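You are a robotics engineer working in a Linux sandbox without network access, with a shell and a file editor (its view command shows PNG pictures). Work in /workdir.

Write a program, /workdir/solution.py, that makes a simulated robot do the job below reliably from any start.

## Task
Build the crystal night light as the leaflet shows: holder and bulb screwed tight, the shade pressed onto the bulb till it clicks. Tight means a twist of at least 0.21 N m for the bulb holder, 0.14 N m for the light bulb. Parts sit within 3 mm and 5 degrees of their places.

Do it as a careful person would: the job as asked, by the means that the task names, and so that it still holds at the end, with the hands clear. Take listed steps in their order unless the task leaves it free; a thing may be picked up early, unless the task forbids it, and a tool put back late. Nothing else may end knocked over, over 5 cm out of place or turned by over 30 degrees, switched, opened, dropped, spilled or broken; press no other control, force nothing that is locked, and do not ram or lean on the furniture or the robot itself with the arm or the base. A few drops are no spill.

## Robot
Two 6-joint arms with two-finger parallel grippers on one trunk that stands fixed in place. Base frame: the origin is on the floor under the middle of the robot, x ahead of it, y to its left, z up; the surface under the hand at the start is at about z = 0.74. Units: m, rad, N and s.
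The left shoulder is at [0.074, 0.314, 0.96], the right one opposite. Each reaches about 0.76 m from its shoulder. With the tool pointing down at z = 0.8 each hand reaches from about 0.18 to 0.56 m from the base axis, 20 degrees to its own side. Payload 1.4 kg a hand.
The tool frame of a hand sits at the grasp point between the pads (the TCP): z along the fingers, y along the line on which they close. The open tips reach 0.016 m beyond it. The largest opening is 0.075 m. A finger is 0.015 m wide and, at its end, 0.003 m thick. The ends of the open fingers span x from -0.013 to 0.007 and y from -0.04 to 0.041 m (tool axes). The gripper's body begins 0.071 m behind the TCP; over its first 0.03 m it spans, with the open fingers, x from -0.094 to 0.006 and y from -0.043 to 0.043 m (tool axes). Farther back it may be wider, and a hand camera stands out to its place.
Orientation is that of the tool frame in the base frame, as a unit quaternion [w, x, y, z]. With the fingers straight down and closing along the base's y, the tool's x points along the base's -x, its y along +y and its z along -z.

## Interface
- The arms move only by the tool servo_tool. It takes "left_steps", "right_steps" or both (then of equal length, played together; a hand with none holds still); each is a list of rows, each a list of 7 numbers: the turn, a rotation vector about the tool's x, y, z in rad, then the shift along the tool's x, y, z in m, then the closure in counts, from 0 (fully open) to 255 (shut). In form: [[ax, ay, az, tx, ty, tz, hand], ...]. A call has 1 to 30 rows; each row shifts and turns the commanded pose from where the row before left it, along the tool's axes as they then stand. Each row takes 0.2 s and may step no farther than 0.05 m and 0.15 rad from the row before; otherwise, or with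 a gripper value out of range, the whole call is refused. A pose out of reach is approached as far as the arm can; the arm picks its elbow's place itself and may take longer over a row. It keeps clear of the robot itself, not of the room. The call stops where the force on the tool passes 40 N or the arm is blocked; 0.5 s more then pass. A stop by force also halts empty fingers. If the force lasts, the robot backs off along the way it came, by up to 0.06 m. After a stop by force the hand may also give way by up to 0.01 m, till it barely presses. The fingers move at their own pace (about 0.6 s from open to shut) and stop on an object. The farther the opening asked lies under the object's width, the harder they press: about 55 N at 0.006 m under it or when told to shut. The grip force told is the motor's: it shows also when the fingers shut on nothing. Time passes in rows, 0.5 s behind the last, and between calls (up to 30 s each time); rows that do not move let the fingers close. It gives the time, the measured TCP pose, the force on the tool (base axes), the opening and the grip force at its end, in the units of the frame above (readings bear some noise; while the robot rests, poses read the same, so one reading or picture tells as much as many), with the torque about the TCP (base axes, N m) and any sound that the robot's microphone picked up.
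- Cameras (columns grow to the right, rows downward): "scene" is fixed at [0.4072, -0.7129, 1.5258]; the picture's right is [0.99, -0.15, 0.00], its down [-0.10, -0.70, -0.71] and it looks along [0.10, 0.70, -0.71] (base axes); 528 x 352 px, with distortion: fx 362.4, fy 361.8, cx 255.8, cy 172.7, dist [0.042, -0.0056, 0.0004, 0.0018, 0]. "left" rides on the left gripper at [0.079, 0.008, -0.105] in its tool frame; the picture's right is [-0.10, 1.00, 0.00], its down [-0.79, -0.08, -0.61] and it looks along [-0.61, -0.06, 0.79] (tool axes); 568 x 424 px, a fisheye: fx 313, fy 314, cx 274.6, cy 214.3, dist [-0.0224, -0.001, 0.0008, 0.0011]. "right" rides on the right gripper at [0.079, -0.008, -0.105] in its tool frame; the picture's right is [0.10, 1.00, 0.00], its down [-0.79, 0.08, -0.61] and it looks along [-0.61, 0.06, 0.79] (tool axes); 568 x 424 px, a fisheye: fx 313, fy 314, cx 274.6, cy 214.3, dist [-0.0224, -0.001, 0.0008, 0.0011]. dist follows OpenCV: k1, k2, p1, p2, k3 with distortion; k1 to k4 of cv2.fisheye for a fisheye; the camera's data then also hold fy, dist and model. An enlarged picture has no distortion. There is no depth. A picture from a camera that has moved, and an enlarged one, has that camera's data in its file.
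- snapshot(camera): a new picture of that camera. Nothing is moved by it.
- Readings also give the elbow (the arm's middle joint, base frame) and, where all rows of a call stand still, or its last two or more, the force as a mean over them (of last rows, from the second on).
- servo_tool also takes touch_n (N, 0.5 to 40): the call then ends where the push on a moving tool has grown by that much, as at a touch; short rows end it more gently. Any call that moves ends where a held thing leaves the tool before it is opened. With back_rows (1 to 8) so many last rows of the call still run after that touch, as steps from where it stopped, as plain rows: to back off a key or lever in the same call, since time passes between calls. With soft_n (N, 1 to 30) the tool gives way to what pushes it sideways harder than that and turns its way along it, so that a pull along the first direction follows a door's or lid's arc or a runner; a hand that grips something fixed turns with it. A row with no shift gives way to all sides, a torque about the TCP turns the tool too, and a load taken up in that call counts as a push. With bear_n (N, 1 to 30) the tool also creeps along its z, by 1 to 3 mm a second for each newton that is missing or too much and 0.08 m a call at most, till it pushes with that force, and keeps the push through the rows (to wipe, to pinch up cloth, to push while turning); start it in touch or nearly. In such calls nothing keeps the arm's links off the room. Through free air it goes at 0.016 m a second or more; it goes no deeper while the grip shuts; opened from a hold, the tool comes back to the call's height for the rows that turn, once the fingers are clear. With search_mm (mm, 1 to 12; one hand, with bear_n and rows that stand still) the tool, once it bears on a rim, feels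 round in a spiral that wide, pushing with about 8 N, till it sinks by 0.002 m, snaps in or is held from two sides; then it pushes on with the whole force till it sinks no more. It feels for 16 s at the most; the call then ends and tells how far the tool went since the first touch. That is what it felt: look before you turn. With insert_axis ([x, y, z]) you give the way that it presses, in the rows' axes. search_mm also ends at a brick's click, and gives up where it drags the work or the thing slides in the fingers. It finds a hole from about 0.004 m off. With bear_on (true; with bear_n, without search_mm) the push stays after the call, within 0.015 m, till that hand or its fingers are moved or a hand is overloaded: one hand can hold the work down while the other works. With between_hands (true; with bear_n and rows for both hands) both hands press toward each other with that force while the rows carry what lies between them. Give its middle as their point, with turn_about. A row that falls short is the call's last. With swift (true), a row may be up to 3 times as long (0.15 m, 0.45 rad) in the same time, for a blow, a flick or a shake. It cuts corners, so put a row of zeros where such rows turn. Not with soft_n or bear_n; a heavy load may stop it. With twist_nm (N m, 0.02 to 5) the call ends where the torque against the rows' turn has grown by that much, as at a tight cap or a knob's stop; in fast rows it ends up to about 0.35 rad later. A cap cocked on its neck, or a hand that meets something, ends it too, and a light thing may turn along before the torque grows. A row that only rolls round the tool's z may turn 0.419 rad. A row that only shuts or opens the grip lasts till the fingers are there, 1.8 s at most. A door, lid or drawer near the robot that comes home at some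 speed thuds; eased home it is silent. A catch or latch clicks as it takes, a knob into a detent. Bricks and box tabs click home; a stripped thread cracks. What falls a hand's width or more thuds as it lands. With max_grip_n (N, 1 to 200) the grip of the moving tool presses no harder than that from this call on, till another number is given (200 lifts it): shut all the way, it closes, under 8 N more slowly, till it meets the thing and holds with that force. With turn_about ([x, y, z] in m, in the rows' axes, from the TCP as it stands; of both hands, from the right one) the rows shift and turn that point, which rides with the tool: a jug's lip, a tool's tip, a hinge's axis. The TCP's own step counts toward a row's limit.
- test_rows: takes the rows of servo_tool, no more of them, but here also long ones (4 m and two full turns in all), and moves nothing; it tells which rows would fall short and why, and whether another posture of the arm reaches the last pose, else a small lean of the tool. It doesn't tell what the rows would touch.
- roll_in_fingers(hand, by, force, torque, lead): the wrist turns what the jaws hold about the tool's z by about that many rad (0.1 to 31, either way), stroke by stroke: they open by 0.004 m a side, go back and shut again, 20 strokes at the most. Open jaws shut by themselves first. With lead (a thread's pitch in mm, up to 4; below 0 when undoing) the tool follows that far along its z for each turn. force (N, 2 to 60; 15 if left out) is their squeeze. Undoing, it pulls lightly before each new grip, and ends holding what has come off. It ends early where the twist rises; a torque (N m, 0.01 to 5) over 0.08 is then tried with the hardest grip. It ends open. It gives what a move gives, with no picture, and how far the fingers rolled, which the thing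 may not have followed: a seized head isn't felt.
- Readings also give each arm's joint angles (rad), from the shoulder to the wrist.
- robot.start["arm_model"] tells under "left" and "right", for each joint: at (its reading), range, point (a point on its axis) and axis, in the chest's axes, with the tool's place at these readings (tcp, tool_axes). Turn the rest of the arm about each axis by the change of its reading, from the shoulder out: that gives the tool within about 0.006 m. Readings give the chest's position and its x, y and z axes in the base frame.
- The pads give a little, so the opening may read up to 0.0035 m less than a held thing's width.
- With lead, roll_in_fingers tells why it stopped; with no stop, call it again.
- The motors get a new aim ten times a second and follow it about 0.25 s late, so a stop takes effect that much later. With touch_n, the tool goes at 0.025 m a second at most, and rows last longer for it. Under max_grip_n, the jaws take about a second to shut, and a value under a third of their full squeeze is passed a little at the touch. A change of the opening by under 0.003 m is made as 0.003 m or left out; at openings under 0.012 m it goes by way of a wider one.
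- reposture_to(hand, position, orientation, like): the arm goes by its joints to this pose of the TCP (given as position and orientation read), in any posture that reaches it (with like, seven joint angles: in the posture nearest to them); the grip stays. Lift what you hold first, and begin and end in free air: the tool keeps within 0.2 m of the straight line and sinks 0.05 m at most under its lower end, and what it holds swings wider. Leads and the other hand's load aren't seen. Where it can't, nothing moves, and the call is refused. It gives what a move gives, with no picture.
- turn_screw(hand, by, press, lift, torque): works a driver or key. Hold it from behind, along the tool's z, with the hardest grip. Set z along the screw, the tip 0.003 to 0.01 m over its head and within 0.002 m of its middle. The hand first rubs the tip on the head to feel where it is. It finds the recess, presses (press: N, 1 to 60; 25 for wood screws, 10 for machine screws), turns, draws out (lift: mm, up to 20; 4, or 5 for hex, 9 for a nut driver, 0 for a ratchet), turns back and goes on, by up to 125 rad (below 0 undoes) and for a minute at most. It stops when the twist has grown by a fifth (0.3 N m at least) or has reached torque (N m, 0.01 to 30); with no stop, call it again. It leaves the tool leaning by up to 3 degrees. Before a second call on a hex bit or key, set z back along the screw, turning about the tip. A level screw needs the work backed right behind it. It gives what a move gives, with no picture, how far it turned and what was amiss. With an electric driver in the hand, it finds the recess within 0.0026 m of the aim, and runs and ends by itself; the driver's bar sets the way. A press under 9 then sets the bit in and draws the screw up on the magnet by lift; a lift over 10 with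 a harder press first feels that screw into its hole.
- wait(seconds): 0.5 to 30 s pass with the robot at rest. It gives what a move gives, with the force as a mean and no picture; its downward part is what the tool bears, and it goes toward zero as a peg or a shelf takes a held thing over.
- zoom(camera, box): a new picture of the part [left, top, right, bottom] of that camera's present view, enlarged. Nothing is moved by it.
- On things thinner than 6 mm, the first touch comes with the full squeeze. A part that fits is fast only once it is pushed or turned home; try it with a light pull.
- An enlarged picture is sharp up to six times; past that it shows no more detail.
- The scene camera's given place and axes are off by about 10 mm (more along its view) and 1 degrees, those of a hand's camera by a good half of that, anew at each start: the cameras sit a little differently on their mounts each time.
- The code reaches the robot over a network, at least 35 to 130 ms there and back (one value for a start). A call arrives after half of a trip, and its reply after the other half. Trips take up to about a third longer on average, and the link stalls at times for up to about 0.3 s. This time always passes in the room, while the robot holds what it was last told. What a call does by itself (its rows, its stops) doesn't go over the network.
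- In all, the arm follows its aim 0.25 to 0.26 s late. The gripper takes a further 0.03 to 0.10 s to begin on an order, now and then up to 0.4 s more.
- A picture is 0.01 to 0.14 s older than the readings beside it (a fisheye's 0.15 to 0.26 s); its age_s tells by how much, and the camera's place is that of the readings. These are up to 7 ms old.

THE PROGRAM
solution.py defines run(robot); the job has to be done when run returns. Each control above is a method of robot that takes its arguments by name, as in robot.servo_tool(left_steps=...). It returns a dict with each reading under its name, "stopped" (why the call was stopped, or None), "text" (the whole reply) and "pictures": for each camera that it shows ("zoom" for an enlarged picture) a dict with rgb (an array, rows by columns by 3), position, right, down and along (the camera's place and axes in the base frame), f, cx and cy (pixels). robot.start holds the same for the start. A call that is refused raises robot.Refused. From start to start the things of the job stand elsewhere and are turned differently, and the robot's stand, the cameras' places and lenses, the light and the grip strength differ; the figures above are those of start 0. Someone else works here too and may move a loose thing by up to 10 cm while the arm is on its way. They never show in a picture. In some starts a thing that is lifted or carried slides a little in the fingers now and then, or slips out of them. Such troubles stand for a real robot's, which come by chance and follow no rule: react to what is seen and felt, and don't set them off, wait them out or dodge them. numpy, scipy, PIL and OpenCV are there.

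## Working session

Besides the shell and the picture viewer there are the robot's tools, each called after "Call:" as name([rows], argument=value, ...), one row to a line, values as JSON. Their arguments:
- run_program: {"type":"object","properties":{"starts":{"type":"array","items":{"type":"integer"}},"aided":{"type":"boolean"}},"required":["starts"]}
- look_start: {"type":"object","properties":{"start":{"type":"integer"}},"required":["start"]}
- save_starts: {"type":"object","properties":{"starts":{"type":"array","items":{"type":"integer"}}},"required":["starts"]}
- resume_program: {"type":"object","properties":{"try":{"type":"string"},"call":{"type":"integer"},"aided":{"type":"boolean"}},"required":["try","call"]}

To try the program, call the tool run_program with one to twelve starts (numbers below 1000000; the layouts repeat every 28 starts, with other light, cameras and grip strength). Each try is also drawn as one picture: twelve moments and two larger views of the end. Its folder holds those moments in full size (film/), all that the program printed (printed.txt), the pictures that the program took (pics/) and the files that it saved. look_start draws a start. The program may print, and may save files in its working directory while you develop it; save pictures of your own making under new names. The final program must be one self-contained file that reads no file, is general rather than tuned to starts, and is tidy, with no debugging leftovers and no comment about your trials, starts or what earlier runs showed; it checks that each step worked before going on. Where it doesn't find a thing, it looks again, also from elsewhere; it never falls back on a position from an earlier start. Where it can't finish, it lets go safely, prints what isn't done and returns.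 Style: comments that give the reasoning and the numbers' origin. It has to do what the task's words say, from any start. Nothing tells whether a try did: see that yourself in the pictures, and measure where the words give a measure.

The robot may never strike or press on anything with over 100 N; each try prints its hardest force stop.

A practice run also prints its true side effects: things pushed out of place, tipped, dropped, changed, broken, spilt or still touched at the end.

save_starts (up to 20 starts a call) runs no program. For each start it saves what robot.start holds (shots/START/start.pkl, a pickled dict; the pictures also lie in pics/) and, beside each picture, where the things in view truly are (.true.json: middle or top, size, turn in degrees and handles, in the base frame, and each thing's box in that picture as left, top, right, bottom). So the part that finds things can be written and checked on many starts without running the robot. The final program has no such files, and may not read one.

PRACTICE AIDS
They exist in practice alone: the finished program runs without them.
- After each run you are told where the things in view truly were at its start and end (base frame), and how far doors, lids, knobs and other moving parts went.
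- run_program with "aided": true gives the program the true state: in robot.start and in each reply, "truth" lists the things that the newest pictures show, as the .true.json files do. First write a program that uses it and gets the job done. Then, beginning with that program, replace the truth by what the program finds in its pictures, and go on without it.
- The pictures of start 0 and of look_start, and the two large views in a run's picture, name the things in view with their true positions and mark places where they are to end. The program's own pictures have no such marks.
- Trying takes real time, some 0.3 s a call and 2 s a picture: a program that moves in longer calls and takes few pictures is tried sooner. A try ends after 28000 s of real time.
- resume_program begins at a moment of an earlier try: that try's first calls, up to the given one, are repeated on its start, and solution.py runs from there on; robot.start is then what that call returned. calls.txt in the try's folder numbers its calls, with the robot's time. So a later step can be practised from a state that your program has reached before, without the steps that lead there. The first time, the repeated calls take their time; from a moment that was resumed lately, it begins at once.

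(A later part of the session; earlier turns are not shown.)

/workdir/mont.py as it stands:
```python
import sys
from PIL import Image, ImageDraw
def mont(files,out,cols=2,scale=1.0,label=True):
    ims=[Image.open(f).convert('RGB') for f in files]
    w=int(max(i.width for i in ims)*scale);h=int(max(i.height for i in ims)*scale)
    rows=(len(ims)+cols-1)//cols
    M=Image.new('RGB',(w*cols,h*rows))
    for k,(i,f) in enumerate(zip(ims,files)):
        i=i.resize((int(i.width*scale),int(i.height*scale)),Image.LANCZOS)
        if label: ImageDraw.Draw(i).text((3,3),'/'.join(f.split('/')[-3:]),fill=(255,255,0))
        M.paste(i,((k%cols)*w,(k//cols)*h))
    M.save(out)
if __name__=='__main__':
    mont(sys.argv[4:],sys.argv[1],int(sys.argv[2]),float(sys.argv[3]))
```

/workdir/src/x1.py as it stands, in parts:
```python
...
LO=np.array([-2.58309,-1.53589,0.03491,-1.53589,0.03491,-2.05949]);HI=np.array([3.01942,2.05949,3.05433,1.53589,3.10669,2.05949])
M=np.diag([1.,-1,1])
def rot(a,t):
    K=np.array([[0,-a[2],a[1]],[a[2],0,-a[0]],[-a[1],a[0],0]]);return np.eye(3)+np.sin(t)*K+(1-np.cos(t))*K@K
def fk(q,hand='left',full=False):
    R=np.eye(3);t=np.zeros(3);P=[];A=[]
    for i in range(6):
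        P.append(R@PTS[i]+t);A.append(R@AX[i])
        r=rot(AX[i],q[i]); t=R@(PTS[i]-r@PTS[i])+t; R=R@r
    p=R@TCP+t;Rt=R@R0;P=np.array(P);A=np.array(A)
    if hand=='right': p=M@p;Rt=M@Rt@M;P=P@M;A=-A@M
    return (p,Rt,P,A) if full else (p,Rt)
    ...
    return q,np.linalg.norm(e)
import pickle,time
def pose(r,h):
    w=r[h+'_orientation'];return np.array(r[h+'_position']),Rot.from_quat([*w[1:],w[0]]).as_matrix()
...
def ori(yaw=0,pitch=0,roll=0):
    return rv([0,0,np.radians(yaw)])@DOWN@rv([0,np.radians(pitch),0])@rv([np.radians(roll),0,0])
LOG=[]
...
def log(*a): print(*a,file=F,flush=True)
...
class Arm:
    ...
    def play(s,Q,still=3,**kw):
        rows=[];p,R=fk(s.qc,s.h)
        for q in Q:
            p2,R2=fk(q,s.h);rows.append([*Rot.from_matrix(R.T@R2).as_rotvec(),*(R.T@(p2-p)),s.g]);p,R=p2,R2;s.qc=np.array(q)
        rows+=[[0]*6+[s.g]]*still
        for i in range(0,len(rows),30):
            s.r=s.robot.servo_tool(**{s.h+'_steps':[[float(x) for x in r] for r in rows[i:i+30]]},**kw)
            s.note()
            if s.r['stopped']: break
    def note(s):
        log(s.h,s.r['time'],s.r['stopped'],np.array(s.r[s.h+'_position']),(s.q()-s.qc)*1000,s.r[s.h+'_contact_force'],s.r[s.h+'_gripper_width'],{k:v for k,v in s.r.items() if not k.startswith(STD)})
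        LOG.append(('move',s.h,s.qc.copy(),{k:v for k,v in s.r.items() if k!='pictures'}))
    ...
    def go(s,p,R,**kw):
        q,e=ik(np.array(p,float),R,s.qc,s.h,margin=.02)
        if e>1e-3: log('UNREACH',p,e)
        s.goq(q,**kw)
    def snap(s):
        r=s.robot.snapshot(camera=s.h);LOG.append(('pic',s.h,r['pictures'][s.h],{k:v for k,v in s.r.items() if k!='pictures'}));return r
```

Call:
run_program(starts=[0,3])

```text
start 0: the program crashed; ended at 55 s after 37 calls; force stops 0; side effects: none; picture: runs/005_start0/film.png
truly, at the start (base frame, m): night light foot middle [0.462, 0.001, 0.838], turned -28.0 degrees; bronze collar middle [0.309, 0.271, 0.746], turned 84.0 degrees; large crystal ball middle [0.505, 0.295, 0.769], turned 93.0 degrees; brass bead middle [0.348, 0.17, 0.75], turned -96.0 degrees; small crystal ball middle [0.567, 0.428, 0.758], turned 89.0 degrees; drip dish middle [0.594, 0.269, 0.759], turned 88.0 degrees; candle sleeve middle [0.459, 0.206, 0.767], turned 9.0 degrees; bulb holder middle [0.406, -0.357, 0.763], turned 60.0 degrees; light bulb middle [0.481, -0.183, 0.756], turned -77.0 degrees; small lampshade middle [0.529, -0.346, 0.795], turned -84.0 degrees; lampshade board middle [0.458, -0.345, 0.751], turned -97.0 degrees; folded blue t-shirt middle [0.465, -0.76, 0.771], turned -89.0 degrees; folded blue t-shirt middle [0.475, -0.756, 0.75], turned -91.0 degrees; crystal ball board middle [0.495, 0.247, 0.749], turned -96.0 degrees
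truly, at the end (base frame, m): night light foot middle [0.462, 0.001, 0.838], turned -28.0 degrees; bronze collar middle [0.309, 0.271, 0.746], turned 84.0 degrees; large crystal ball middle [0.505, 0.295, 0.769], turned 93.0 degrees; brass bead middle [0.348, 0.17, 0.75], turned -96.0 degrees; small crystal ball middle [0.567, 0.428, 0.758], turned 89.0 degrees; drip dish middle [0.594, 0.269, 0.759], turned 88.0 degrees; candle sleeve middle [0.459, 0.206, 0.767], turned 9.0 degrees; bulb holder middle [0.406, -0.357, 0.763], turned 60.0 degrees; light bulb middle [0.481, -0.183, 0.756], turned -77.0 degrees; small lampshade middle [0.529, -0.346, 0.795], turned -84.0 degrees; crystal ball board middle [0.495, 0.247, 0.749], turned -96.0 degrees; lampshade board middle [0.458, -0.345, 0.751], turned -97.0 degrees; folded blue t-shirt middle [0.465, -0.76, 0.771], turned -89.0 degrees; folded blue t-shirt middle [0.475, -0.756, 0.75], turned -91.0 degrees
Traceback (most recent call last):
  File "solution.py", line 80, in run
    A.play([q0+k*amp for k in [-25,-25,20,20,-16,-16,12,12,-9,-9,6,6,-3,-3,0]])
    ~~~~~~^^^^^^^^^^^^^^^^^^^^^^^^^^^^^^^^^^^^^^^^^^^^^^^^^^^^^^^^^^^^^^^^^^^^^
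  File "solution.py", line 50, in play
    s.r=s.robot.servo_tool(**{s.h+'_steps':[[float(x) for x in r] for r in rows[i:i+30]]},**kw)
        ~~~~~~~~~~~~~~~~~~^^^^^^^^^^^^^^^^^^^^^^^^^^^^^^^^^^^^^^^^^^^^^^^^^^^^^^^^^^^^^^^^^^^^^
Refused: row 1 steps farther than a row can; nothing moved

start 3: the program crashed; ended at 52 s after 37 calls; force stops 0; side effects: none; picture: runs/005_start3/film.png
truly, at the start (base frame, m): night light foot middle [0.609, -0.047, 0.838], turned 150.0 degrees; bronze collar middle [0.614, 0.347, 0.754], turned -160.0 degrees; large crystal ball middle [0.389, 0.314, 0.769], turned -118.0 degrees; brass bead middle [0.526, 0.118, 0.746], turned -21.0 degrees; small crystal ball middle [0.379, 0.254, 0.764], turned -10.0 degrees; drip dish middle [0.64, 0.192, 0.757], turned 72.0 degrees; candle sleeve middle [0.527, 0.373, 0.767], turned -43.0 degrees; bulb holder middle [0.399, -0.29, 0.763], turned -33.0 degrees; light bulb middle [0.42, -0.422, 0.764], turned 64.0 degrees; small lampshade middle [0.593, -0.29, 0.795], turned 50.0 degrees; crystal ball board middle [0.515, 0.29, 0.749], turned -99.0 degrees; lampshade board middle [0.516, -0.319, 0.751], turned -92.0 degrees
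truly, at the end (base frame, m): night light foot middle [0.609, -0.047, 0.838], turned 150.0 degrees; bronze collar middle [0.614, 0.347, 0.754], turned -160.0 degrees; large crystal ball middle [0.389, 0.314, 0.769], turned -118.0 degrees; brass bead middle [0.526, 0.118, 0.746], turned -21.0 degrees; small crystal ball middle [0.379, 0.254, 0.764], turned -10.0 degrees; drip dish middle [0.64, 0.192, 0.757], turned 72.0 degrees; candle sleeve middle [0.527, 0.373, 0.767], turned -43.0 degrees; bulb holder middle [0.399, -0.29, 0.763], turned -33.0 degrees; light bulb middle [0.42, -0.422, 0.764], turned 64.0 degrees; small lampshade middle [0.593, -0.29, 0.795], turned 50.0 degrees; crystal ball board middle [0.515, 0.29, 0.749], turned -99.0 degrees; lampshade board middle [0.516, -0.319, 0.751], turned -92.0 degrees
Traceback (most recent call last):
  File "solution.py", line 80, in run
    A.play([q0+k*amp for k in [-25,-25,20,20,-16,-16,12,12,-9,-9,6,6,-3,-3,0]])
    ~~~~~~^^^^^^^^^^^^^^^^^^^^^^^^^^^^^^^^^^^^^^^^^^^^^^^^^^^^^^^^^^^^^^^^^^^^^
  File "solution.py", line 50, in play
    s.r=s.robot.servo_tool(**{s.h+'_steps':[[float(x) for x in r] for r in rows[i:i+30]]},**kw)
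        ~~~~~~~~~~~~~~~~~~^^^^^^^^^^^^^^^^^^^^^^^^^^^^^^^^^^^^^^^^^^^^^^^^^^^^^^^^^^^^^^^^^^^^^
Refused: row 1 steps farther than a row can; nothing moved
```

```bash
cd /workdir; cut -c1-150 runs/005_start0/log.txt | sed 's/None//; s/{}//' | awk '{$1="";print}' ; sed -n '1,2p;9p;23p;36p' runs/005_start3/log.txt | cut -c1-150
```

```text
 2.8 [0.3329 0.2487 0.9058] [ 1.0898 -10.027 -14.73 9.165 -4.7962 -7.9101] [-0.2, -0.5, 0.0] 0.0751
 3.6 [0.3328 0.2487 0.9057] [ 1.0898 -10.027 -14.73 9.165 -4.7962 -7.9101] [0.1, 0.4, 0.9] 0.0751
 5.1 [0.3327 0.2487 0.9056] [ 1.0898 -10.027 -14.73 9.165 -4.7962 -7.9101] [0.0, -0.4, 1.4] 0.0751
 6.5 [0.3321 0.249 0.9051] [ -1.9102 -15.027 -18.73 -0.835 -9.7962 -13.9101] [-0.4, 0.1, 0.6] 0.0751
 7.9 [0.3284 0.2501 0.9032] [ -6.9102 -15.027 -16.73 -3.835 -12.7962 -13.9101] [-0.1, 0.6, 1.2] 0.0751
 9.3 [0.3251 0.2507 0.902 ] [ -4.9102 -18.027 -15.73 -6.835 -10.7962 -11.9101] [-0.1, 0.4, 1.0] 0.0751
 10.8 [0.3207 0.2521 0.8993] [ -6.9102 -12.027 -17.73 -2.835 -8.7962 -10.9101] [0.6, 0.4, 0.6] 0.0751
 12.2 [0.3172 0.2525 0.8976] [-11.9102 -14.027 -17.73 -7.835 -16.7962 -13.9101] [0.6, 1.0, 1.1] 0.0751
 13.6 [0.3124 0.2532 0.8957] [ -9.9102 -15.027 -13.73 -10.835 -14.7962 -13.9101] [0.9, 0.2, 0.1] 0.0751
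 15.1 [0.308 0.2543 0.8943] [ -9.9102 -17.027 -13.73 -8.835 -12.7962 -12.9101] [-0.8, 0.9, -0.2] 0.0751
 16.5 [0.3082 0.2542 0.8939] [ -4.9102 -10.027 -8.73 0.165 -3.7962 -4.9101] [-0.6, 0.2, 0.8] 0.0751
 17.9 [0.3085 0.2542 0.8938] [-0.9102 -5.027 -3.73 8.165 4.2038 5.0899] [0.3, -0.7, -0.4] 0.0751
 19.3 [0.3103 0.254 0.8937] [ 0.0898 -0.027 1.27 11.165 9.2038 10.0899] [1.1, 1.3, -0.4] 0.0751
 20.8 [0.3128 0.2528 0.8931] [ 3.0898 4.973 6.27 10.165 10.2038 11.0899] [-1.6, -0.3, 0.4] 0.0751
 22.2 [0.3147 0.2517 0.8927] [ 8.0898 9.973 10.27 12.165 13.2038 10.0899] [-0.2, -0.8, -1.3] 0.0751
 23.7 [0.3182 0.251 0.8923] [ 6.0898 14.973 15.27 8.165 9.2038 8.0899] [-0.3, -0.4, -1.4] 0.0751
 25.1 [0.3219 0.2499 0.8926] [10.0898 17.973 16.27 7.165 10.2038 13.0899] [0.1, -1.0, -0.2] 0.0751
 26.5 [0.3251 0.25 0.8922] [ 9.0898 22.973 19.27 5.165 13.2038 13.0899] [-1.0, -0.3, -0.7] 0.0751
 28.0 [0.3294 0.2504 0.894 ] [ 4.0898 24.973 17.27 6.165 9.2038 9.0899] [-0.4, -0.9, -0.9] 0.0751
 29.4 [0.3337 0.2503 0.8959] [ 5.0898 25.973 17.27 9.165 12.2038 10.0899] [-0.6, -0.6, -0.5] 0.0751
 30.8 [0.3386 0.249 0.8982] [ 7.0898 25.973 15.27 9.165 12.2038 9.0899] [-0.2, -0.4, -1.5] 0.0751
 32.3 [0.3419 0.2491 0.9004] [ 7.0898 25.973 17.27 12.165 13.2038 11.0899] [-0.5, 0.4, -1.5] 0.0751
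 33.7 [0.3459 0.2486 0.9021] [ 6.0898 28.973 15.27 13.165 11.2038 10.0899] [-0.6, -1.0, -0.7] 0.0751
 35.1 [0.3502 0.248 0.905 ] [ 6.0898 22.973 18.27 9.165 12.2038 11.0899] [0.3, 0.0, -1.2] 0.0751
 36.5 [0.3482 0.2478 0.905 ] [ -3.9102 7.973 5.27 -13.835 -10.7962 -14.9101] [-0.1, -0.3, -0.7] 0.0751
 38.0 [0.3428 0.2488 0.905 ] [ -6.9102 -2.027 -4.73 -10.835 -9.7962 -10.9101] [0.4, 0.2, 0.3] 0.0751
 39.4 [0.3372 0.249 0.9051] [ -5.9102 -12.027 -13.73 -11.835 -11.7962 -9.9101] [-0.7, -0.1, -0.2] 0.0751
 40.9 [0.3273 0.2504 0.9011] [ -5.9102 -15.027 -7.73 -10.835 -9.7962 -9.9101] [0.1, 0.4, 1.0] 0.0751
 42.5 [0.3203 0.2504 0.8997] [ -2.9102 -18.027 -13.73 -6.835 -10.7962 -9.9101] [-0.3, 1.0, -0.1] 0.0751
 44.0 [0.3193 0.2507 0.8989] [ -3.9102 -19.027 -11.73 -8.835 -12.7962 -9.9101] [0.3, 0.9, 1.5] 0.0751
 45.4 [0.318 0.2513 0.8986] [ -4.9102 -16.027 -12.73 -6.835 -10.7962 -7.9101] [0.2, -0.1, 0.3] 0.0751
 46.8 [0.3179 0.2512 0.8984] [ -4.9102 -17.027 -13.73 -10.835 -12.7962 -8.9101] [0.0, 0.7, -0.1] 0.0751
 48.3 [0.3167 0.251 0.8973] [ -3.9102 -16.027 -12.73 -8.835 -12.7962 -10.9101] [-0.4, 0.5, 0.2] 0.0751
 49.7 [0.3165 0.251 0.8972] [ -4.9102 -16.027 -11.73 -10.835 -14.7962 -12.9101] [-0.2, 0.8, 1.4] 0.0751
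 51.1 [0.3157 0.2516 0.8966] [ -5.9102 -15.027 -12.73 -9.835 -13.7962 -10.9101] [0.5, 0.5, 1.3] 0.0751
 54.7 [0.3153 0.2516 0.8963] [ -5.9102 -13.027 -12.73 -9.835 -13.7962 -10.9101] [0.5, -0.1, 0.6] 0.0751
left 2.0 None [0.3313 0.2476 0.9076] [ 11.0901 -22.0279  -7.7283   9.1636  12.2037  22.0901] [0.1, -0.2, 0.8] 0.075 {}
left 2.8 None [0.3314 0.2493 0.9066] [  6.0901 -19.0279  -7.7283   9.1636  10.2037  17.0901] [0.4, -0.8, 1.2] 0.075 {}
left 12.4 None [0.3131 0.2517 0.8958] [ -4.9099 -17.0279 -13.7283 -12.8364 -12.7963  -9.9099] [-0.3, 1.0, 1.2] 0.075 {}
left 31.7 None [0.346  0.2495 0.9024] [ 3.0901 23.9721 20.2717 10.1636 14.2037 12.0901] [-0.2, -0.1, -1.7] 0.075 {}
left 51.8 None [0.3169 0.2511 0.8966] [ -5.9099 -15.0279 -12.7283 -14.8364 -16.7963 -14.9099] [0.5, -0.9, 0.8] 0.075 {}
```

```bash
cd /workdir
cat >> src/x1.py <<'EOF'
def proj(P,pic):
    X=(np.atleast_2d(P)-pic['position'])@np.c_[pic['right'],pic['down'],pic['along']];r=np.hypot(X[:,0],X[:,1]);th=np.arctan2(r,X[:,2])
    if pic.get('model')=='fisheye':
        k=pic['dist'];td=th*(1+k[0]*th**2+k[1]*th**4)
    else: td=np.tan(th)
    return np.c_[pic['f']*td*X[:,0]/r+pic['cx'],pic.get('fy',pic['f'])*td*X[:,1]/r+pic['cy']]
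def zoom(robot,cam,u,half,tag,A=None):
    W,H=(528,352) if cam=='scene' else (568,424)
    u=np.clip(u,[half,half],[W-half,H-half])
    r=robot.zoom(camera=cam,box=[int(u[0]-half),int(u[1]-half),int(u[0]+half),int(u[1]+half)])
    LOG.append(('zoom',tag,r['pictures']['zoom'],None if A is None else {k:v for k,v in A.r.items() if k!='pictures'}))
    return r['pictures']['zoom']
EOF
cat > src/e3.py <<'EOF'
def run(robot):
    L=Arm(robot,'left');R=Arm(robot,'right')
    T={t['name']:t for t in robot.start['truth']}
    def look(A,name,c,pitch,d,half,up=0):
        c=np.array(c);az=np.degrees(np.arctan2(c[1]-(.3 if A.h=='left' else -.3),c[0]-.06))
        O=ori(az,pitch);cam=np.array([.079,0,-.105]);al=np.array([-.45,0,.89])
        p=c-O@(cam+al*d)
        A.go(p+[0,0,.03],O,still=0);A.go(p,O);r=A.snap();pic=r['pictures'][A.h]
        zoom(robot,A.h,proj(c,pic)[0],half,name,A);A.go(p+[0,0,.05],O,still=0)
    for n in ['bronze collar','brass bead','candle sleeve','large crystal ball','small crystal ball','drip dish']:
        look(L,n,T[n]['centre'],-5,.19,65)
        look(L,n,T[n]['centre'],-35,.19,65)
    L.go([.25,.4,1.0],ori(0,-20))
    for n in ['bulb holder','light bulb']:
        look(R,n,T[n]['centre'],-5,.19,80)
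    R.go([.3,-.3,1.0],ori(0,-20))
    look(R,'shade',np.array(T['small lampshade']['centre'])+[0,0,.02],-25,.25,100)
    R.go([.3,-.3,1.05],ori(0,-45))
    f=np.array(T['night light foot']['centre'])
    look(R,'tip',[*f[:2],.93],-55,.2,48)
    pic=R.snap()['pictures']['right'];zoom(robot,'right',proj([*f[:2],.76],pic)[0],80,'foot',R)
    R.go([.3,-.3,1.05],ori(0,-45))
    # look at the left gripper
    R.go([.32,-.08,1.05],ori(70,-60))
    for yaw in [-90,-45,0,90]:
        L.go([.33,.2,1.0],ori(yaw,0)) if yaw!=-90 else L.go([.33,.2,1.0],ori(-100,0))
        pic=R.snap()['pictures']['right']
    pickle.dump((LOG,T),open('log.pkl','wb'))
EOF
cat src/x1.py src/e3.py > solution.py
```

```text
(no output)
```

Call:
run_program(starts=[0], aided=true)

```text
start 0: the program ran to its end; ended at 96 s after 95 calls; force stops 0; side effects: none; picture: runs/006_start0/film.png
truly, at the start (base frame, m): night light foot middle [0.462, 0.001, 0.838], turned -28.0 degrees; bronze collar middle [0.309, 0.271, 0.746], turned 84.0 degrees; large crystal ball middle [0.505, 0.295, 0.769], turned 93.0 degrees; brass bead middle [0.348, 0.17, 0.75], turned -96.0 degrees; small crystal ball middle [0.567, 0.428, 0.758], turned 89.0 degrees; drip dish middle [0.594, 0.269, 0.759], turned 88.0 degrees; candle sleeve middle [0.459, 0.206, 0.767], turned 9.0 degrees; bulb holder middle [0.406, -0.357, 0.763], turned 60.0 degrees; light bulb middle [0.481, -0.183, 0.756], turned -77.0 degrees; small lampshade middle [0.529, -0.346, 0.795], turned -84.0 degrees; lampshade board middle [0.458, -0.345, 0.751], turned -97.0 degrees; folded blue t-shirt middle [0.465, -0.76, 0.771], turned -89.0 degrees; folded blue t-shirt middle [0.475, -0.756, 0.75], turned -91.0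 degrees; crystal ball board middle [0.495, 0.247, 0.749], turned -96.0 degrees
truly, at the end (base frame, m): night light foot middle [0.462, 0.001, 0.838], turned -28.0 degrees; bronze collar middle [0.309, 0.271, 0.746], turned 84.0 degrees; large crystal ball middle [0.494, 0.346, 0.769], turned 91.0 degrees; brass bead middle [0.353, 0.169, 0.746], turned -92.0 degrees; small crystal ball middle [0.601, 0.46, 0.758], turned 174.0 degrees; drip dish middle [0.595, 0.278, 0.759], turned 112.0 degrees; candle sleeve middle [0.446, 0.26, 0.767], turned 7.0 degrees; bulb holder middle [0.406, -0.357, 0.763], turned 60.0 degrees; light bulb middle [0.481, -0.183, 0.756], turned -77.0 degrees; small lampshade middle [0.529, -0.346, 0.795], turned -84.0 degrees; crystal ball board middle [0.483, 0.301, 0.749], turned -97.0 degrees; night light leaflet middle [0.817, -0.08, 0.873], turned -76.0 degrees; lampshade board middle [0.458, -0.345, 0.751], turned -97.0 degrees
```

```bash
cd /workdir; grep -n -i -E "unreach|out of|sound|stop" runs/006_start0/log.txt | cut -c1-200; Z=$(ls runs/006_start0/pics/*_zoom.png); python3 mont.py v/a.png 4 0.85 $(echo "$Z" | head -12);python3 mont.py v/b.png 3 1 $(echo "$Z" | tail -5);  python3 mont.py v/c.png 2 1.3 $(ls runs/006_start0/pics/*_right.png | tail -4)
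```

```text
5:left 7.2 None [0.2698 0.2766 0.8259] [ -10.9435 -166.4617  -94.5137  269.2483  -11.7963  -16.    ] [1.3, 0.7, -0.1] 0.0751 {'left hand out of reach, approached as far as the arm can': "row 1 (row 1:
6:left 8.5 None [0.2759 0.2762 0.868 ] [-12.9435 -44.531  -70.8521  88.6558 -11.7963 -16.    ] [-0.4, 1.7, -0.7] 0.0751 {'left hand out of reach, approached as far as the arm can': "row 2 (row 2: the 
25:UNREACH [0.5553 0.425  0.8513] 0.012597133652827209
26:left 36.1 None [0.5577 0.4219 0.8795] [  10.2978   23.8136 -183.6251   83.0443   10.2037    2.    ] [-1.8, 0.7, 0.4] 0.0751 {'left hand out of reach, approached as far as the arm can': 'row 6 (row 
27:UNREACH [0.5553 0.425  0.8213] 0.008868443348145084
29:UNREACH [0.5553 0.425  0.8713] 0.01882650754731581
34:UNREACH [0.582  0.2697 0.8523] 0.03236266639280463
35:left 44.7 None [0.5774 0.2837 0.8841] [ -24.9874 -154.9724  152.4483 -129.6828    3.2037   -0.    ] [-1.6, 0.1, -0.8] 0.0751 {'left hand out of reach, approached as far as the arm can': "row 5 (row
36:UNREACH [0.582  0.2697 0.8223] 0.026040806788542634
38:UNREACH [0.582  0.2697 0.8723] 0.03242963649322129
40:UNREACH [0.552  0.2714 0.8378] 0.3683319207589102
41:left 50.0 stopped in row 8 (left hand): the arm was blocked (hand on something outside); the commanded pose is now the measured one [0.5389 0.2844 0.7648] [ -38.9874 -555.49    193.09    -58.89    
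42:UNREACH [0.552  0.2714 0.8078] 0.34763310408532305
43:left 51.4 None [0.539  0.2844 0.7651] [ -38.9874 -555.49    195.09    -58.89    -36.7963   -2.    ] [0.8, -0.8, 4.3] 0.0751 {'stops so far': 1}
44:UNREACH [0.552  0.2714 0.8578] 0.3828160868867044
45:left 52.5 None [0.5389 0.2844 0.7651] [ -38.9874 -555.49    195.09    -58.89    -36.7963   -2.    ] [-0.4, 0.1, 3.9] 0.0751 {'stops so far': 1}
46:UNREACH [0.25, 0.4, 1.0] 0.4805111559370716
47:left 54.4 None [0.5325 0.3722 0.7672] [   6.4645 -587.49    249.09    -77.89   -129.0543   22.0556] [0.5, -1.1, 4.3] 0.0748 {'stops so far': 1}
48:right 55.8 None [ 0.3914 -0.3581  0.8649] [ -2.7273 -13.3746 -17.4542  37.5072   9.2037 -31.0006] [0.9, 0.2, 0.1] 0.0751 {'stops so far': 1}
49:right 57.2 None [ 0.3965 -0.3583  0.8337] [ -2.7266 -13.1875 -15.5013  18.3662   9.2037 -10.    ] [-0.1, 0.3, 0.5] 0.0751 {'stops so far': 1}
50:right 58.5 None [ 0.3953 -0.3583  0.8658] [ -2.7266  25.27     8.4973 -28.0934   9.2037 -10.    ] [-0.3, -0.4, -0.2] 0.0751 {'stops so far': 1}
51:right 60.4 None [ 0.4696 -0.1892  0.8543] [ -6.0694 -29.8124  30.0607 -21.5738   0.2037 -12.    ] [-2.9, -0.1, -0.4] 0.0751 {'stops so far': 1}
52:right 61.8 None [ 0.4724 -0.1874  0.8317] [ -4.0694 -23.7933 -10.2338  15.7073   0.2037 -12.    ] [0.3, 0.1, 1.0] 0.0751 {'stops so far': 1}
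53:right 63.2 None [ 0.4684 -0.1882  0.8518] [ -2.0694  27.8687  23.3669 -33.5614   0.2037 -12.    ] [-0.5, -0.6, -0.9] 0.0751 {'stops so far': 1}
54:right 66.1 None [ 0.3083 -0.3005  1.0037] [  2.999   12.7854 -21.834  -14.4767   7.2033  -7.0004] [1.6, 0.5, 1.5] 0.0751 {'stops so far': 1}
55:right 67.7 None [ 0.4368 -0.3362  0.9333] [  6.7683 -10.499   18.3695  31.8692   9.2037  -9.    ] [-2.4, 0.5, 0.0] 0.0751 {'stops so far': 1}
56:right 69.1 None [ 0.4522 -0.3375  0.9168] [  6.7683 -11.3917 -22.1821  20.317    9.2037  -9.    ] [0.1, 0.2, 0.5] 0.0751 {'stops so far': 1}
57:right 70.4 None [ 0.454  -0.3376  0.9452] [  6.7683  20.6201  22.8498 -43.7301   9.2037  -9.    ] [-0.5, 0.4, -0.8] 0.0751 {'stops so far': 1}
58:right 72.9 None [ 0.3052 -0.3043  1.0591] [ -9.0001   0.1072 -18.2688 -16.0328  10.2035  -7.0001] [0.7, -0.7, 1.3] 0.0751 {'stops so far': 1}
59:right 75.3 None [ 0.3996 -0.0496  0.9804] [ -8.7046 -14.9441  27.7223  41.5605  -6.7964  -5.    ] [-1.9, -1.2, -0.6] 0.0751 {'stops so far': 1}
60:right 76.8 None [ 0.4103 -0.0412  0.9705] [ -8.7046 -13.8738 -17.1373  27.3511  -6.7963  -5.    ] [0.6, -0.5, 0.7] 0.0751 {'stops so far': 1}
61:right 78.0 None [ 0.4145 -0.0383  1.006 ] [ -8.7046  16.563   13.1368 -39.3613  -8.7963  -7.    ] [0.0, -0.6, -0.7] 0.0751 {'stops so far': 1}
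62:right 81.3 None [ 0.3076 -0.2999  1.0585] [  8.9989  12.1076 -22.2692 -20.0325  10.2024  -7.0009] [1.6, 1.4, 1.4] 0.0751 {'stops so far': 1}
63:right 84.3 None [ 0.3218 -0.0837  1.0526] [-2.8923 -9.9563 -6.3709 10.3581 26.7305 17.8862] [0.3, 0.2, 0.0] 0.0751 {'stops so far': 1}
64:UNREACH [0.33, 0.2, 1.0] 0.4575912206218663
65:left 87.6 None [0.5581 0.2172 0.7671] [ -73.812  -611.49    313.09   -122.89     75.5805    3.3595] [0.3, -0.7, 0.8] 0.0751 {'stops so far': 1}
66:UNREACH [0.33, 0.2, 1.0] 0.4431084666489243
67:left 90.0 None [0.533  0.1907 0.7668] [ -82.4576 -604.49    294.09   -108.89    107.8524  -18.9922] [-2.5, 0.5, 1.2] 0.0751 {'stops so far': 1}
68:UNREACH [0.33, 0.2, 1.0] 0.4394321994727461
69:left 92.6 None [0.5328 0.1854 0.7614] [ -62.6893 -587.49    264.09   -129.89     85.0178  -27.931 ] [0.2, 0.3, 1.2] 0.0751 {'stops so far': 1}
70:UNREACH [0.33, 0.2, 1.0] 0.4609603481053065
71:left 96.0 None [0.5698 0.1864 0.7725] [ -41.0275 -582.49    229.09    -86.89     21.3574  -11.772 ] [-0.1, -0.9, 1.4] 0.0751 {'stops so far': 1}
```

View /workdir/v/a.png

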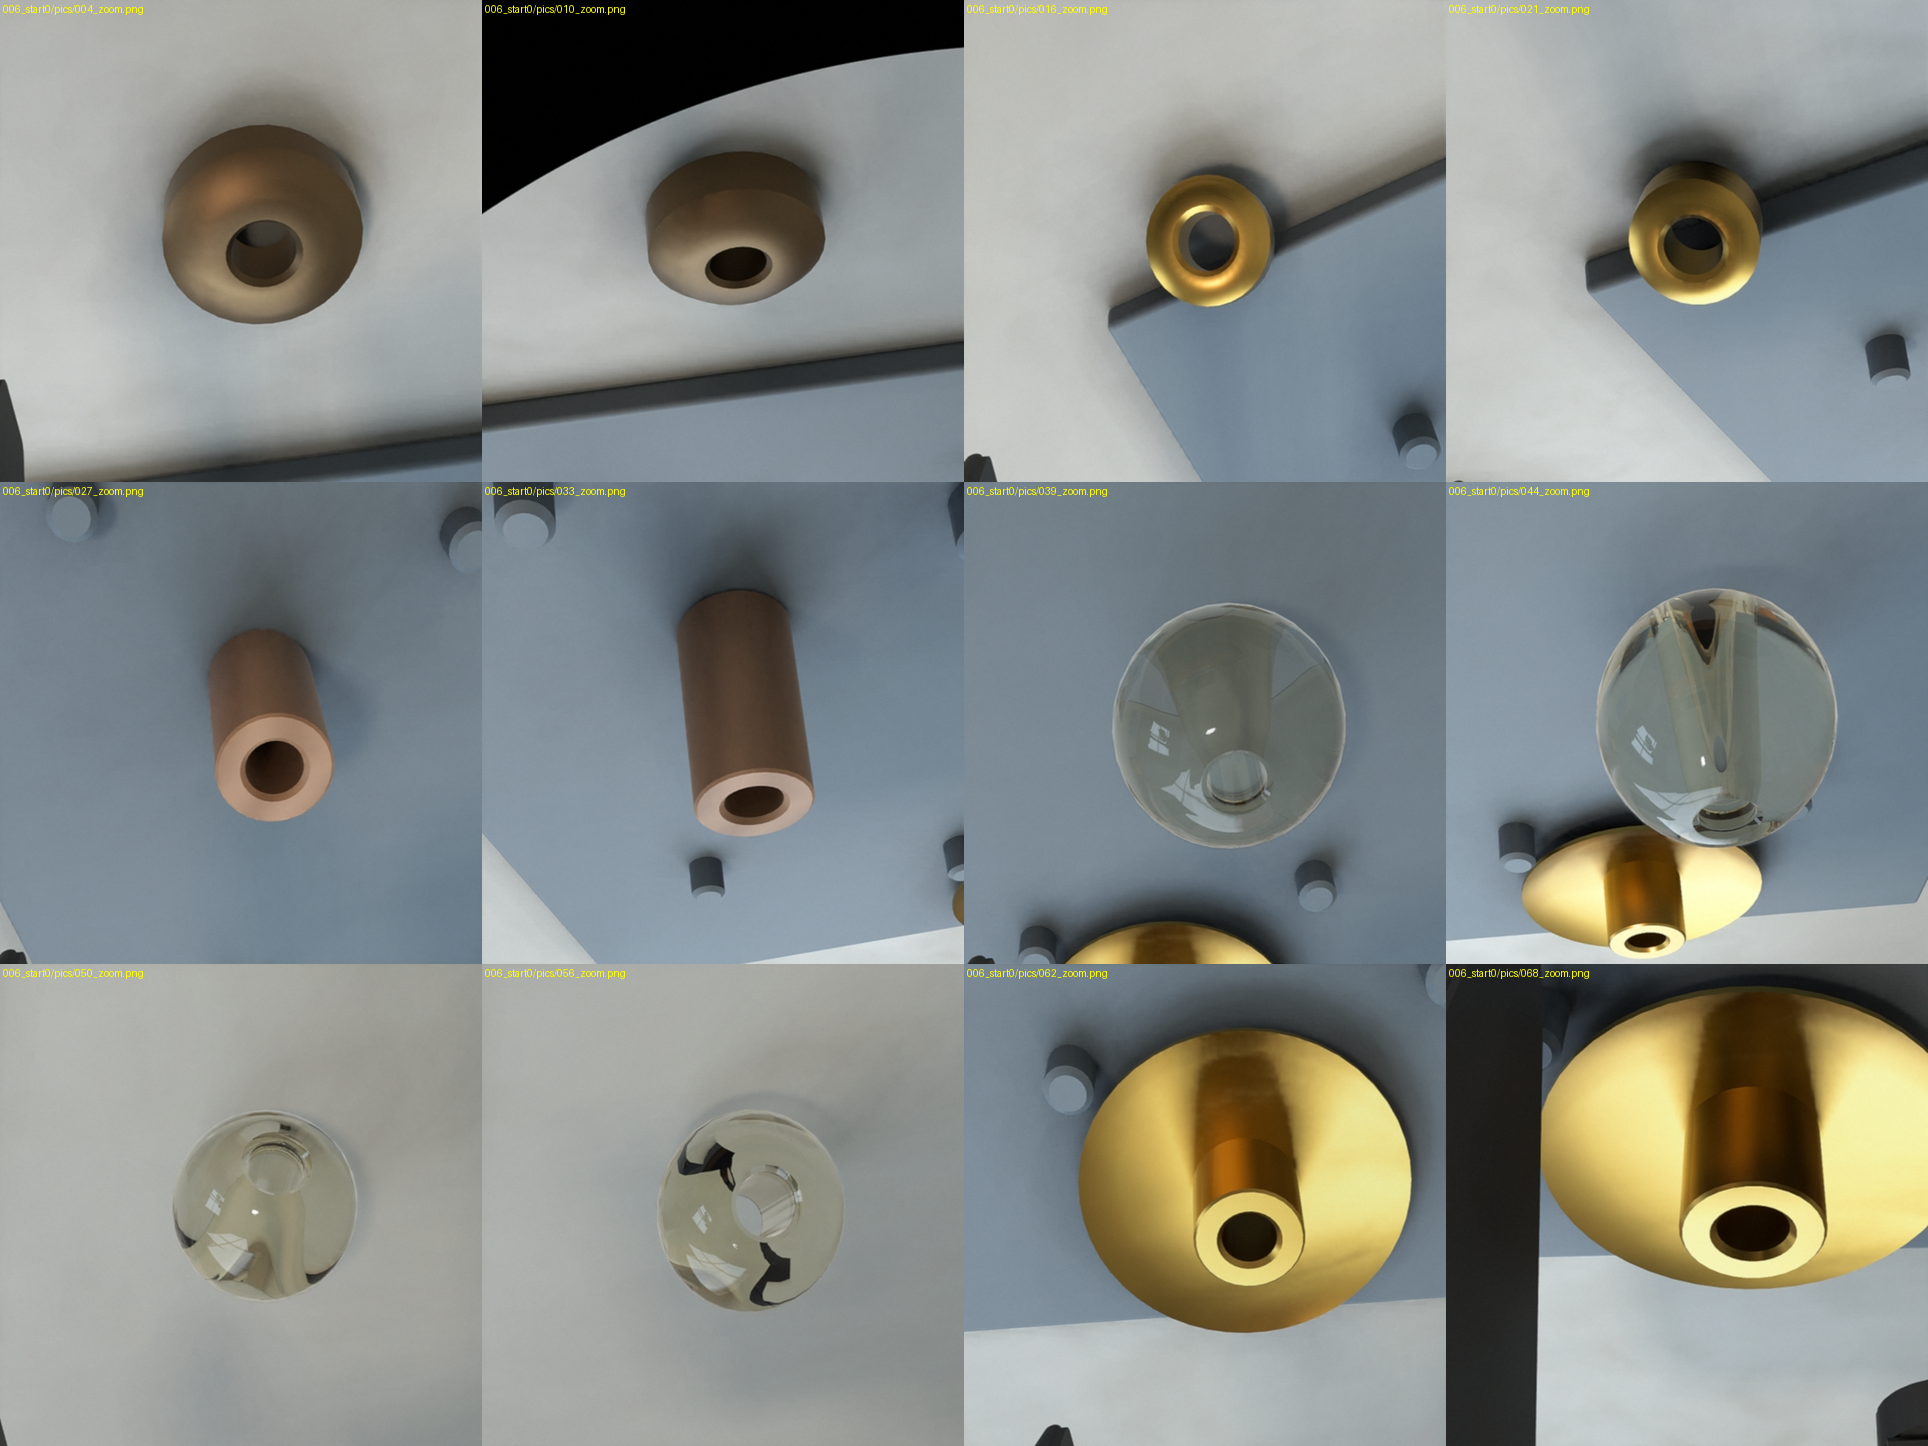

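View /workdir/v/b.png

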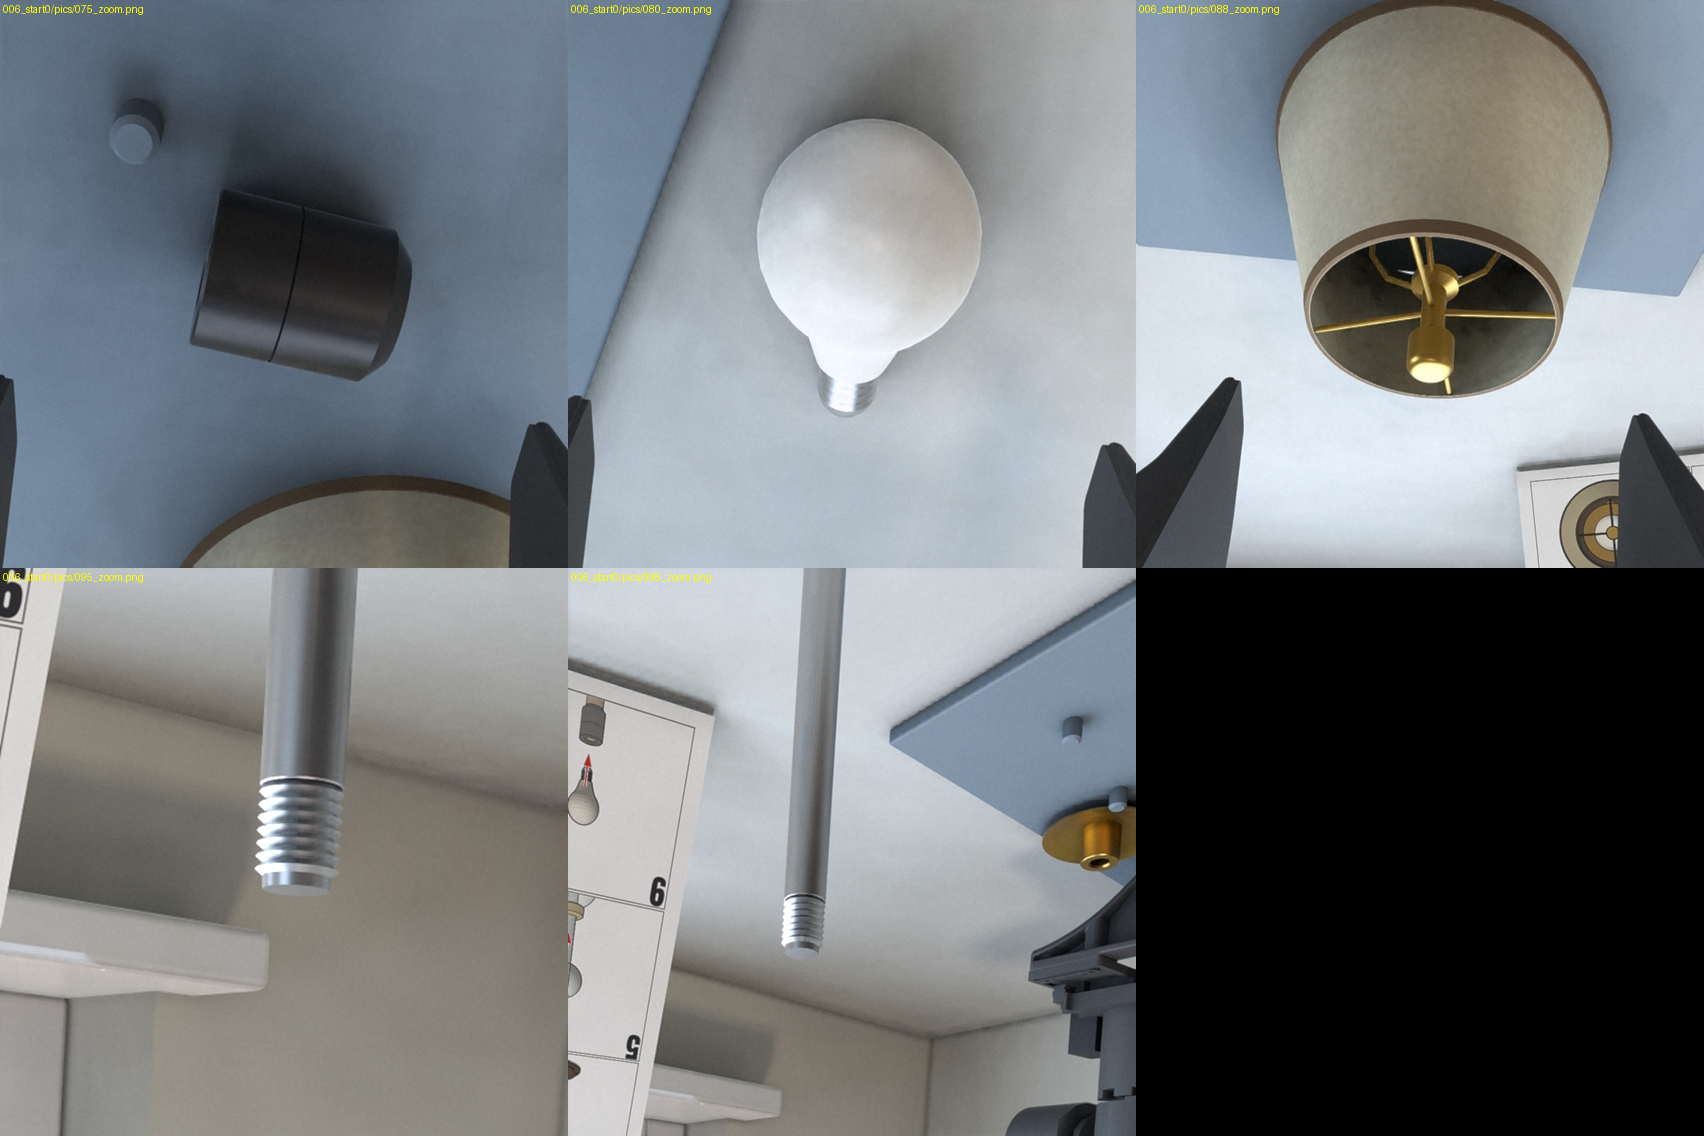

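View /workdir/v/c.png

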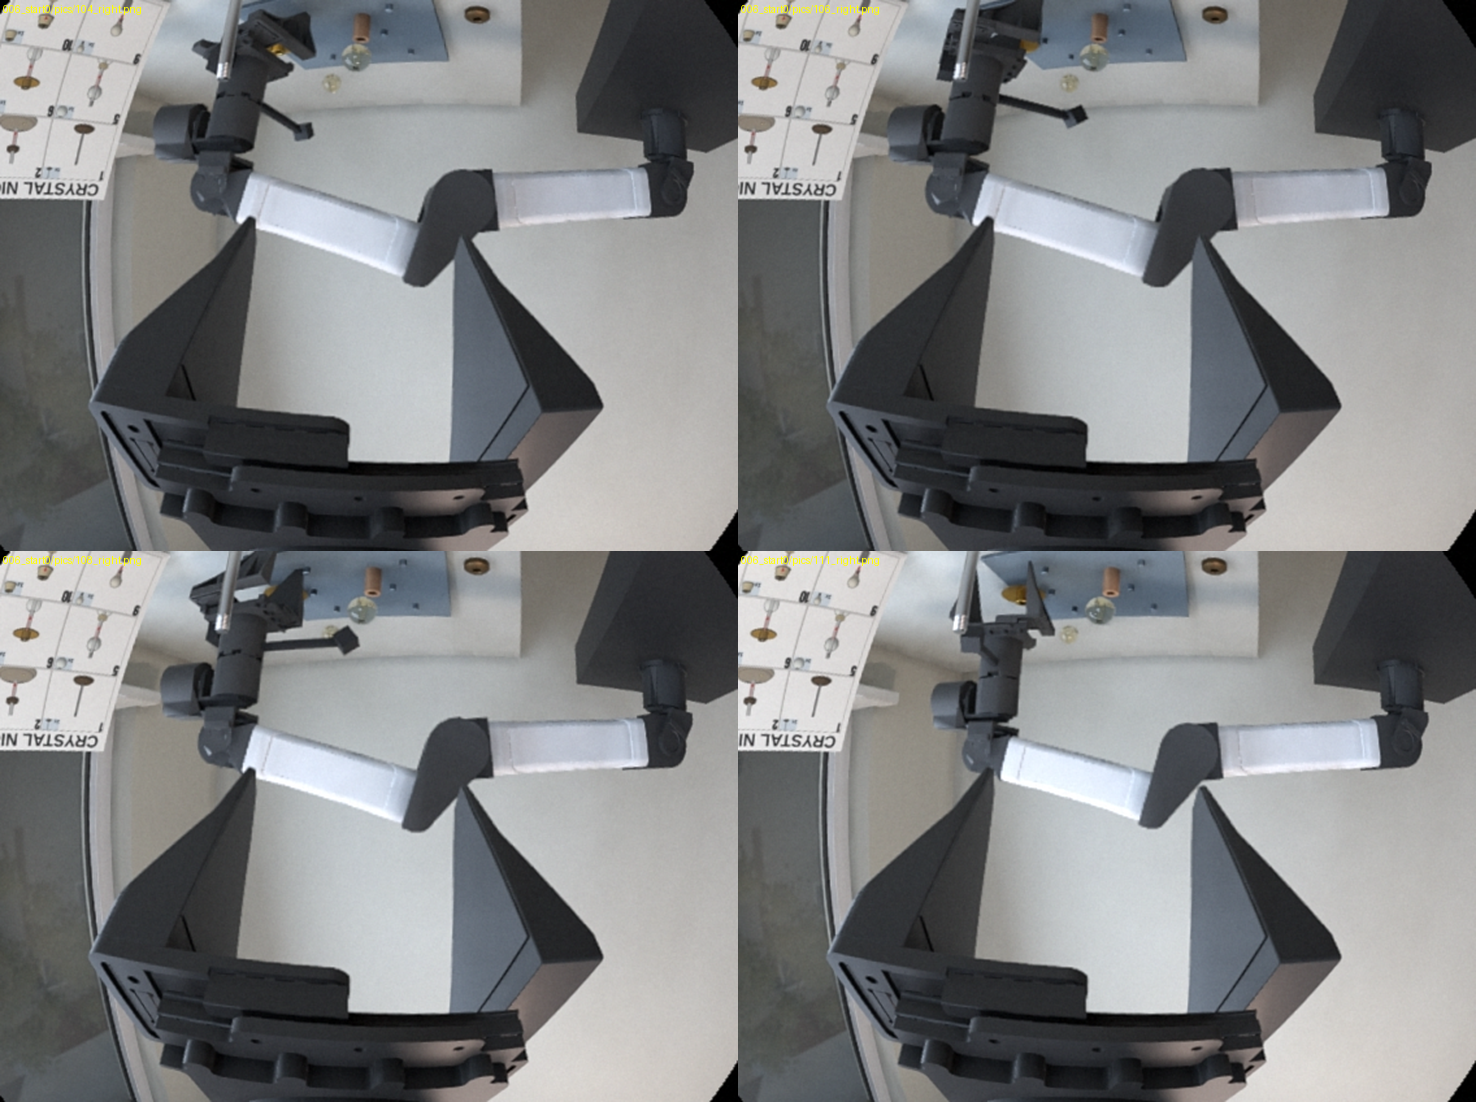

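```bash
cd /workdir; sed -n '5,6p' runs/006_start0/log.txt | cut -c150-420
cat > src/ik.txt <<'EOF'
def ik(p,R,hand='left',margin=.02):
    p=np.array(p,float)
    if hand=='right': p=M@p;R=M@R@M
    W=p-.044*R[:,0]-.1662*R[:,2]-[.06,.3,.96]
    q1=-np.arctan2(W[1],W[0]);Z=rot([0,0,1.],q1);W=Z@W;R=Z@R
    q5=np.arccos(np.clip(-R[1,2],-1,1));sg=np.arctan2(R[0,2],R[2,2])%(2*np.pi)
    x=W[0]-.074*np.sin(sg)-.02;z=W[2]-.074*np.cos(sg)
    l1,l2,be=.264,np.hypot(.06,.245),np.arctan2(.06,.245)
    c=(x*x+z*z-l1*l1-l2*l2)/(2*l1*l2)
    if abs(c)>.97: return None
    e=np.arccos(c);q2=np.arctan2(x,z)-np.arctan2(l2*np.sin(e),l1+l2*c);q3=e+be
    lx=np.array([np.cos(sg),0,-np.sin(sg)]);q6=np.arctan2(R[:,1]@lx,R[:,0]@lx)
    q=np.array([q1,q2,q3,sg-q2-q3,q5,q6])
    return q if np.all(q>LO+margin) and np.all(q<HI-margin) else None
EOF
python3 - <<'EOF'
import re
s=open('/workdir/src/x1.py').read()
a=s.index('def ik(');b=s.index('import pickle,time')
s=s[:a]+open('/workdir/src/ik.txt').read()+s[b:]
s=s.replace("""q,e=ik(np.array(p,float),R,s.qc,s.h,margin=.02)
        if e>1e-3: log('UNREACH',p,e)""","""q=ik(p,R,s.h)
        if q is None: log('UNREACH',p);return""")
s=s.replace("if s.r['stopped']: break","if s.r['stopped'] or any('out of reach' in k for k in s.r): s.qc=s.q();break")
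open('/workdir/src/x1.py','w').write(s)
import os;os.chdir('/tmp');exec(s)
rng=np.random.default_rng(0)
for h in ['left','right']:
  for i in range(4):
    q=np.array([0,.3,1.6,.8,1.57,0])+rng.uniform(-.6,.6,6);print(ik(*fk(q,h),h)-q)
EOF
cat > src/e4.py <<'EOF'
def run(robot):
    L=Arm(robot,'left');R=Arm(robot,'right')
    T={t['name']:t for t in robot.start['truth']}
    f=np.array(T['night light foot']['centre'])
    R.go([.3,-.3,1.05],ori(0,-45))
    R.go([.33,-.1,1.05],ori(70,-45))
    for yaw,g in [(-20,0),(-20,255),(70,255),(70,0),(-110,0)]:
        L.g=g;L.go([.3,.15,.95],ori(yaw,0));pic=R.snap()['pictures']['right']
        p,Rt=pose(L.r,'left');zoom(robot,'right',proj(p-Rt[:,2]*.05,pic)[0],110,'grip',L)
        zoom(robot,'right',proj(p,pic)[0],40,'tip',L);L.snap()
    R.go([.3,-.3,1.05],ori(0,-45))
    L.g=0;L.go([.3,.2,1.0],ori(-30,-30))
    az=np.degrees(np.arctan2(f[1]-.3,f[0]-.06));O=ori(az,-65)
    g=np.array([f[0],f[1],.9]);d=O[:,2]*[1,1,0]
    L.go(g-d*.09+[0,0,.06],O);L.go(g-d*.06,O);L.go(g,O);L.snap()
    L.g=255;L.play([],still=5)
    L.go(g+[0,0,.02],O);L.go(g+[0,0,.04],O);L.snap();L.r=robot.wait(seconds=1);L.note()
    g=np.array([.33,.0,.9]);az=np.degrees(np.arctan2(g[1]-.3,g[0]-.06));O=ori(az,-65)
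    L.go(g+[0,0,.04],O,step=.015);L.go(g+[0,0,.02],O,step=.005);L.go(g-[0,0,.005],O,step=.005)
    L.g=0;L.play([],still=5)
    L.go(g-O[:,2]*.06,O);L.snap()
    pickle.dump((LOG,T),open('log.pkl','wb'))
EOF
cat src/x1.py src/e4.py > solution.py
```

```text
approached as far as the arm can': "row 1 (row 1: the arm would meet the robot's body; short by 0.03 m and 0.0 rad)"}
ached as far as the arm can': "row 2 (row 2: the arm would meet the robot's body; short by 0.007 m and 0.0 rad)"}
[-0.  0. -0. -0. -0.  0.]
[ 0. -0.  0. -0. -0.  0.]
[ 0. -0.  0.  0.  0.  0.]
[-0. -0. -0.  0.  0.  0.]
[-0. -0.  0.  0.  0. -0.]
[ 0. -0.  0. -0.  0.  0.]
[-0. -0.  0. -0.  0. -0.]
[ 0. -0.  0. -0.  0.  0.]
```

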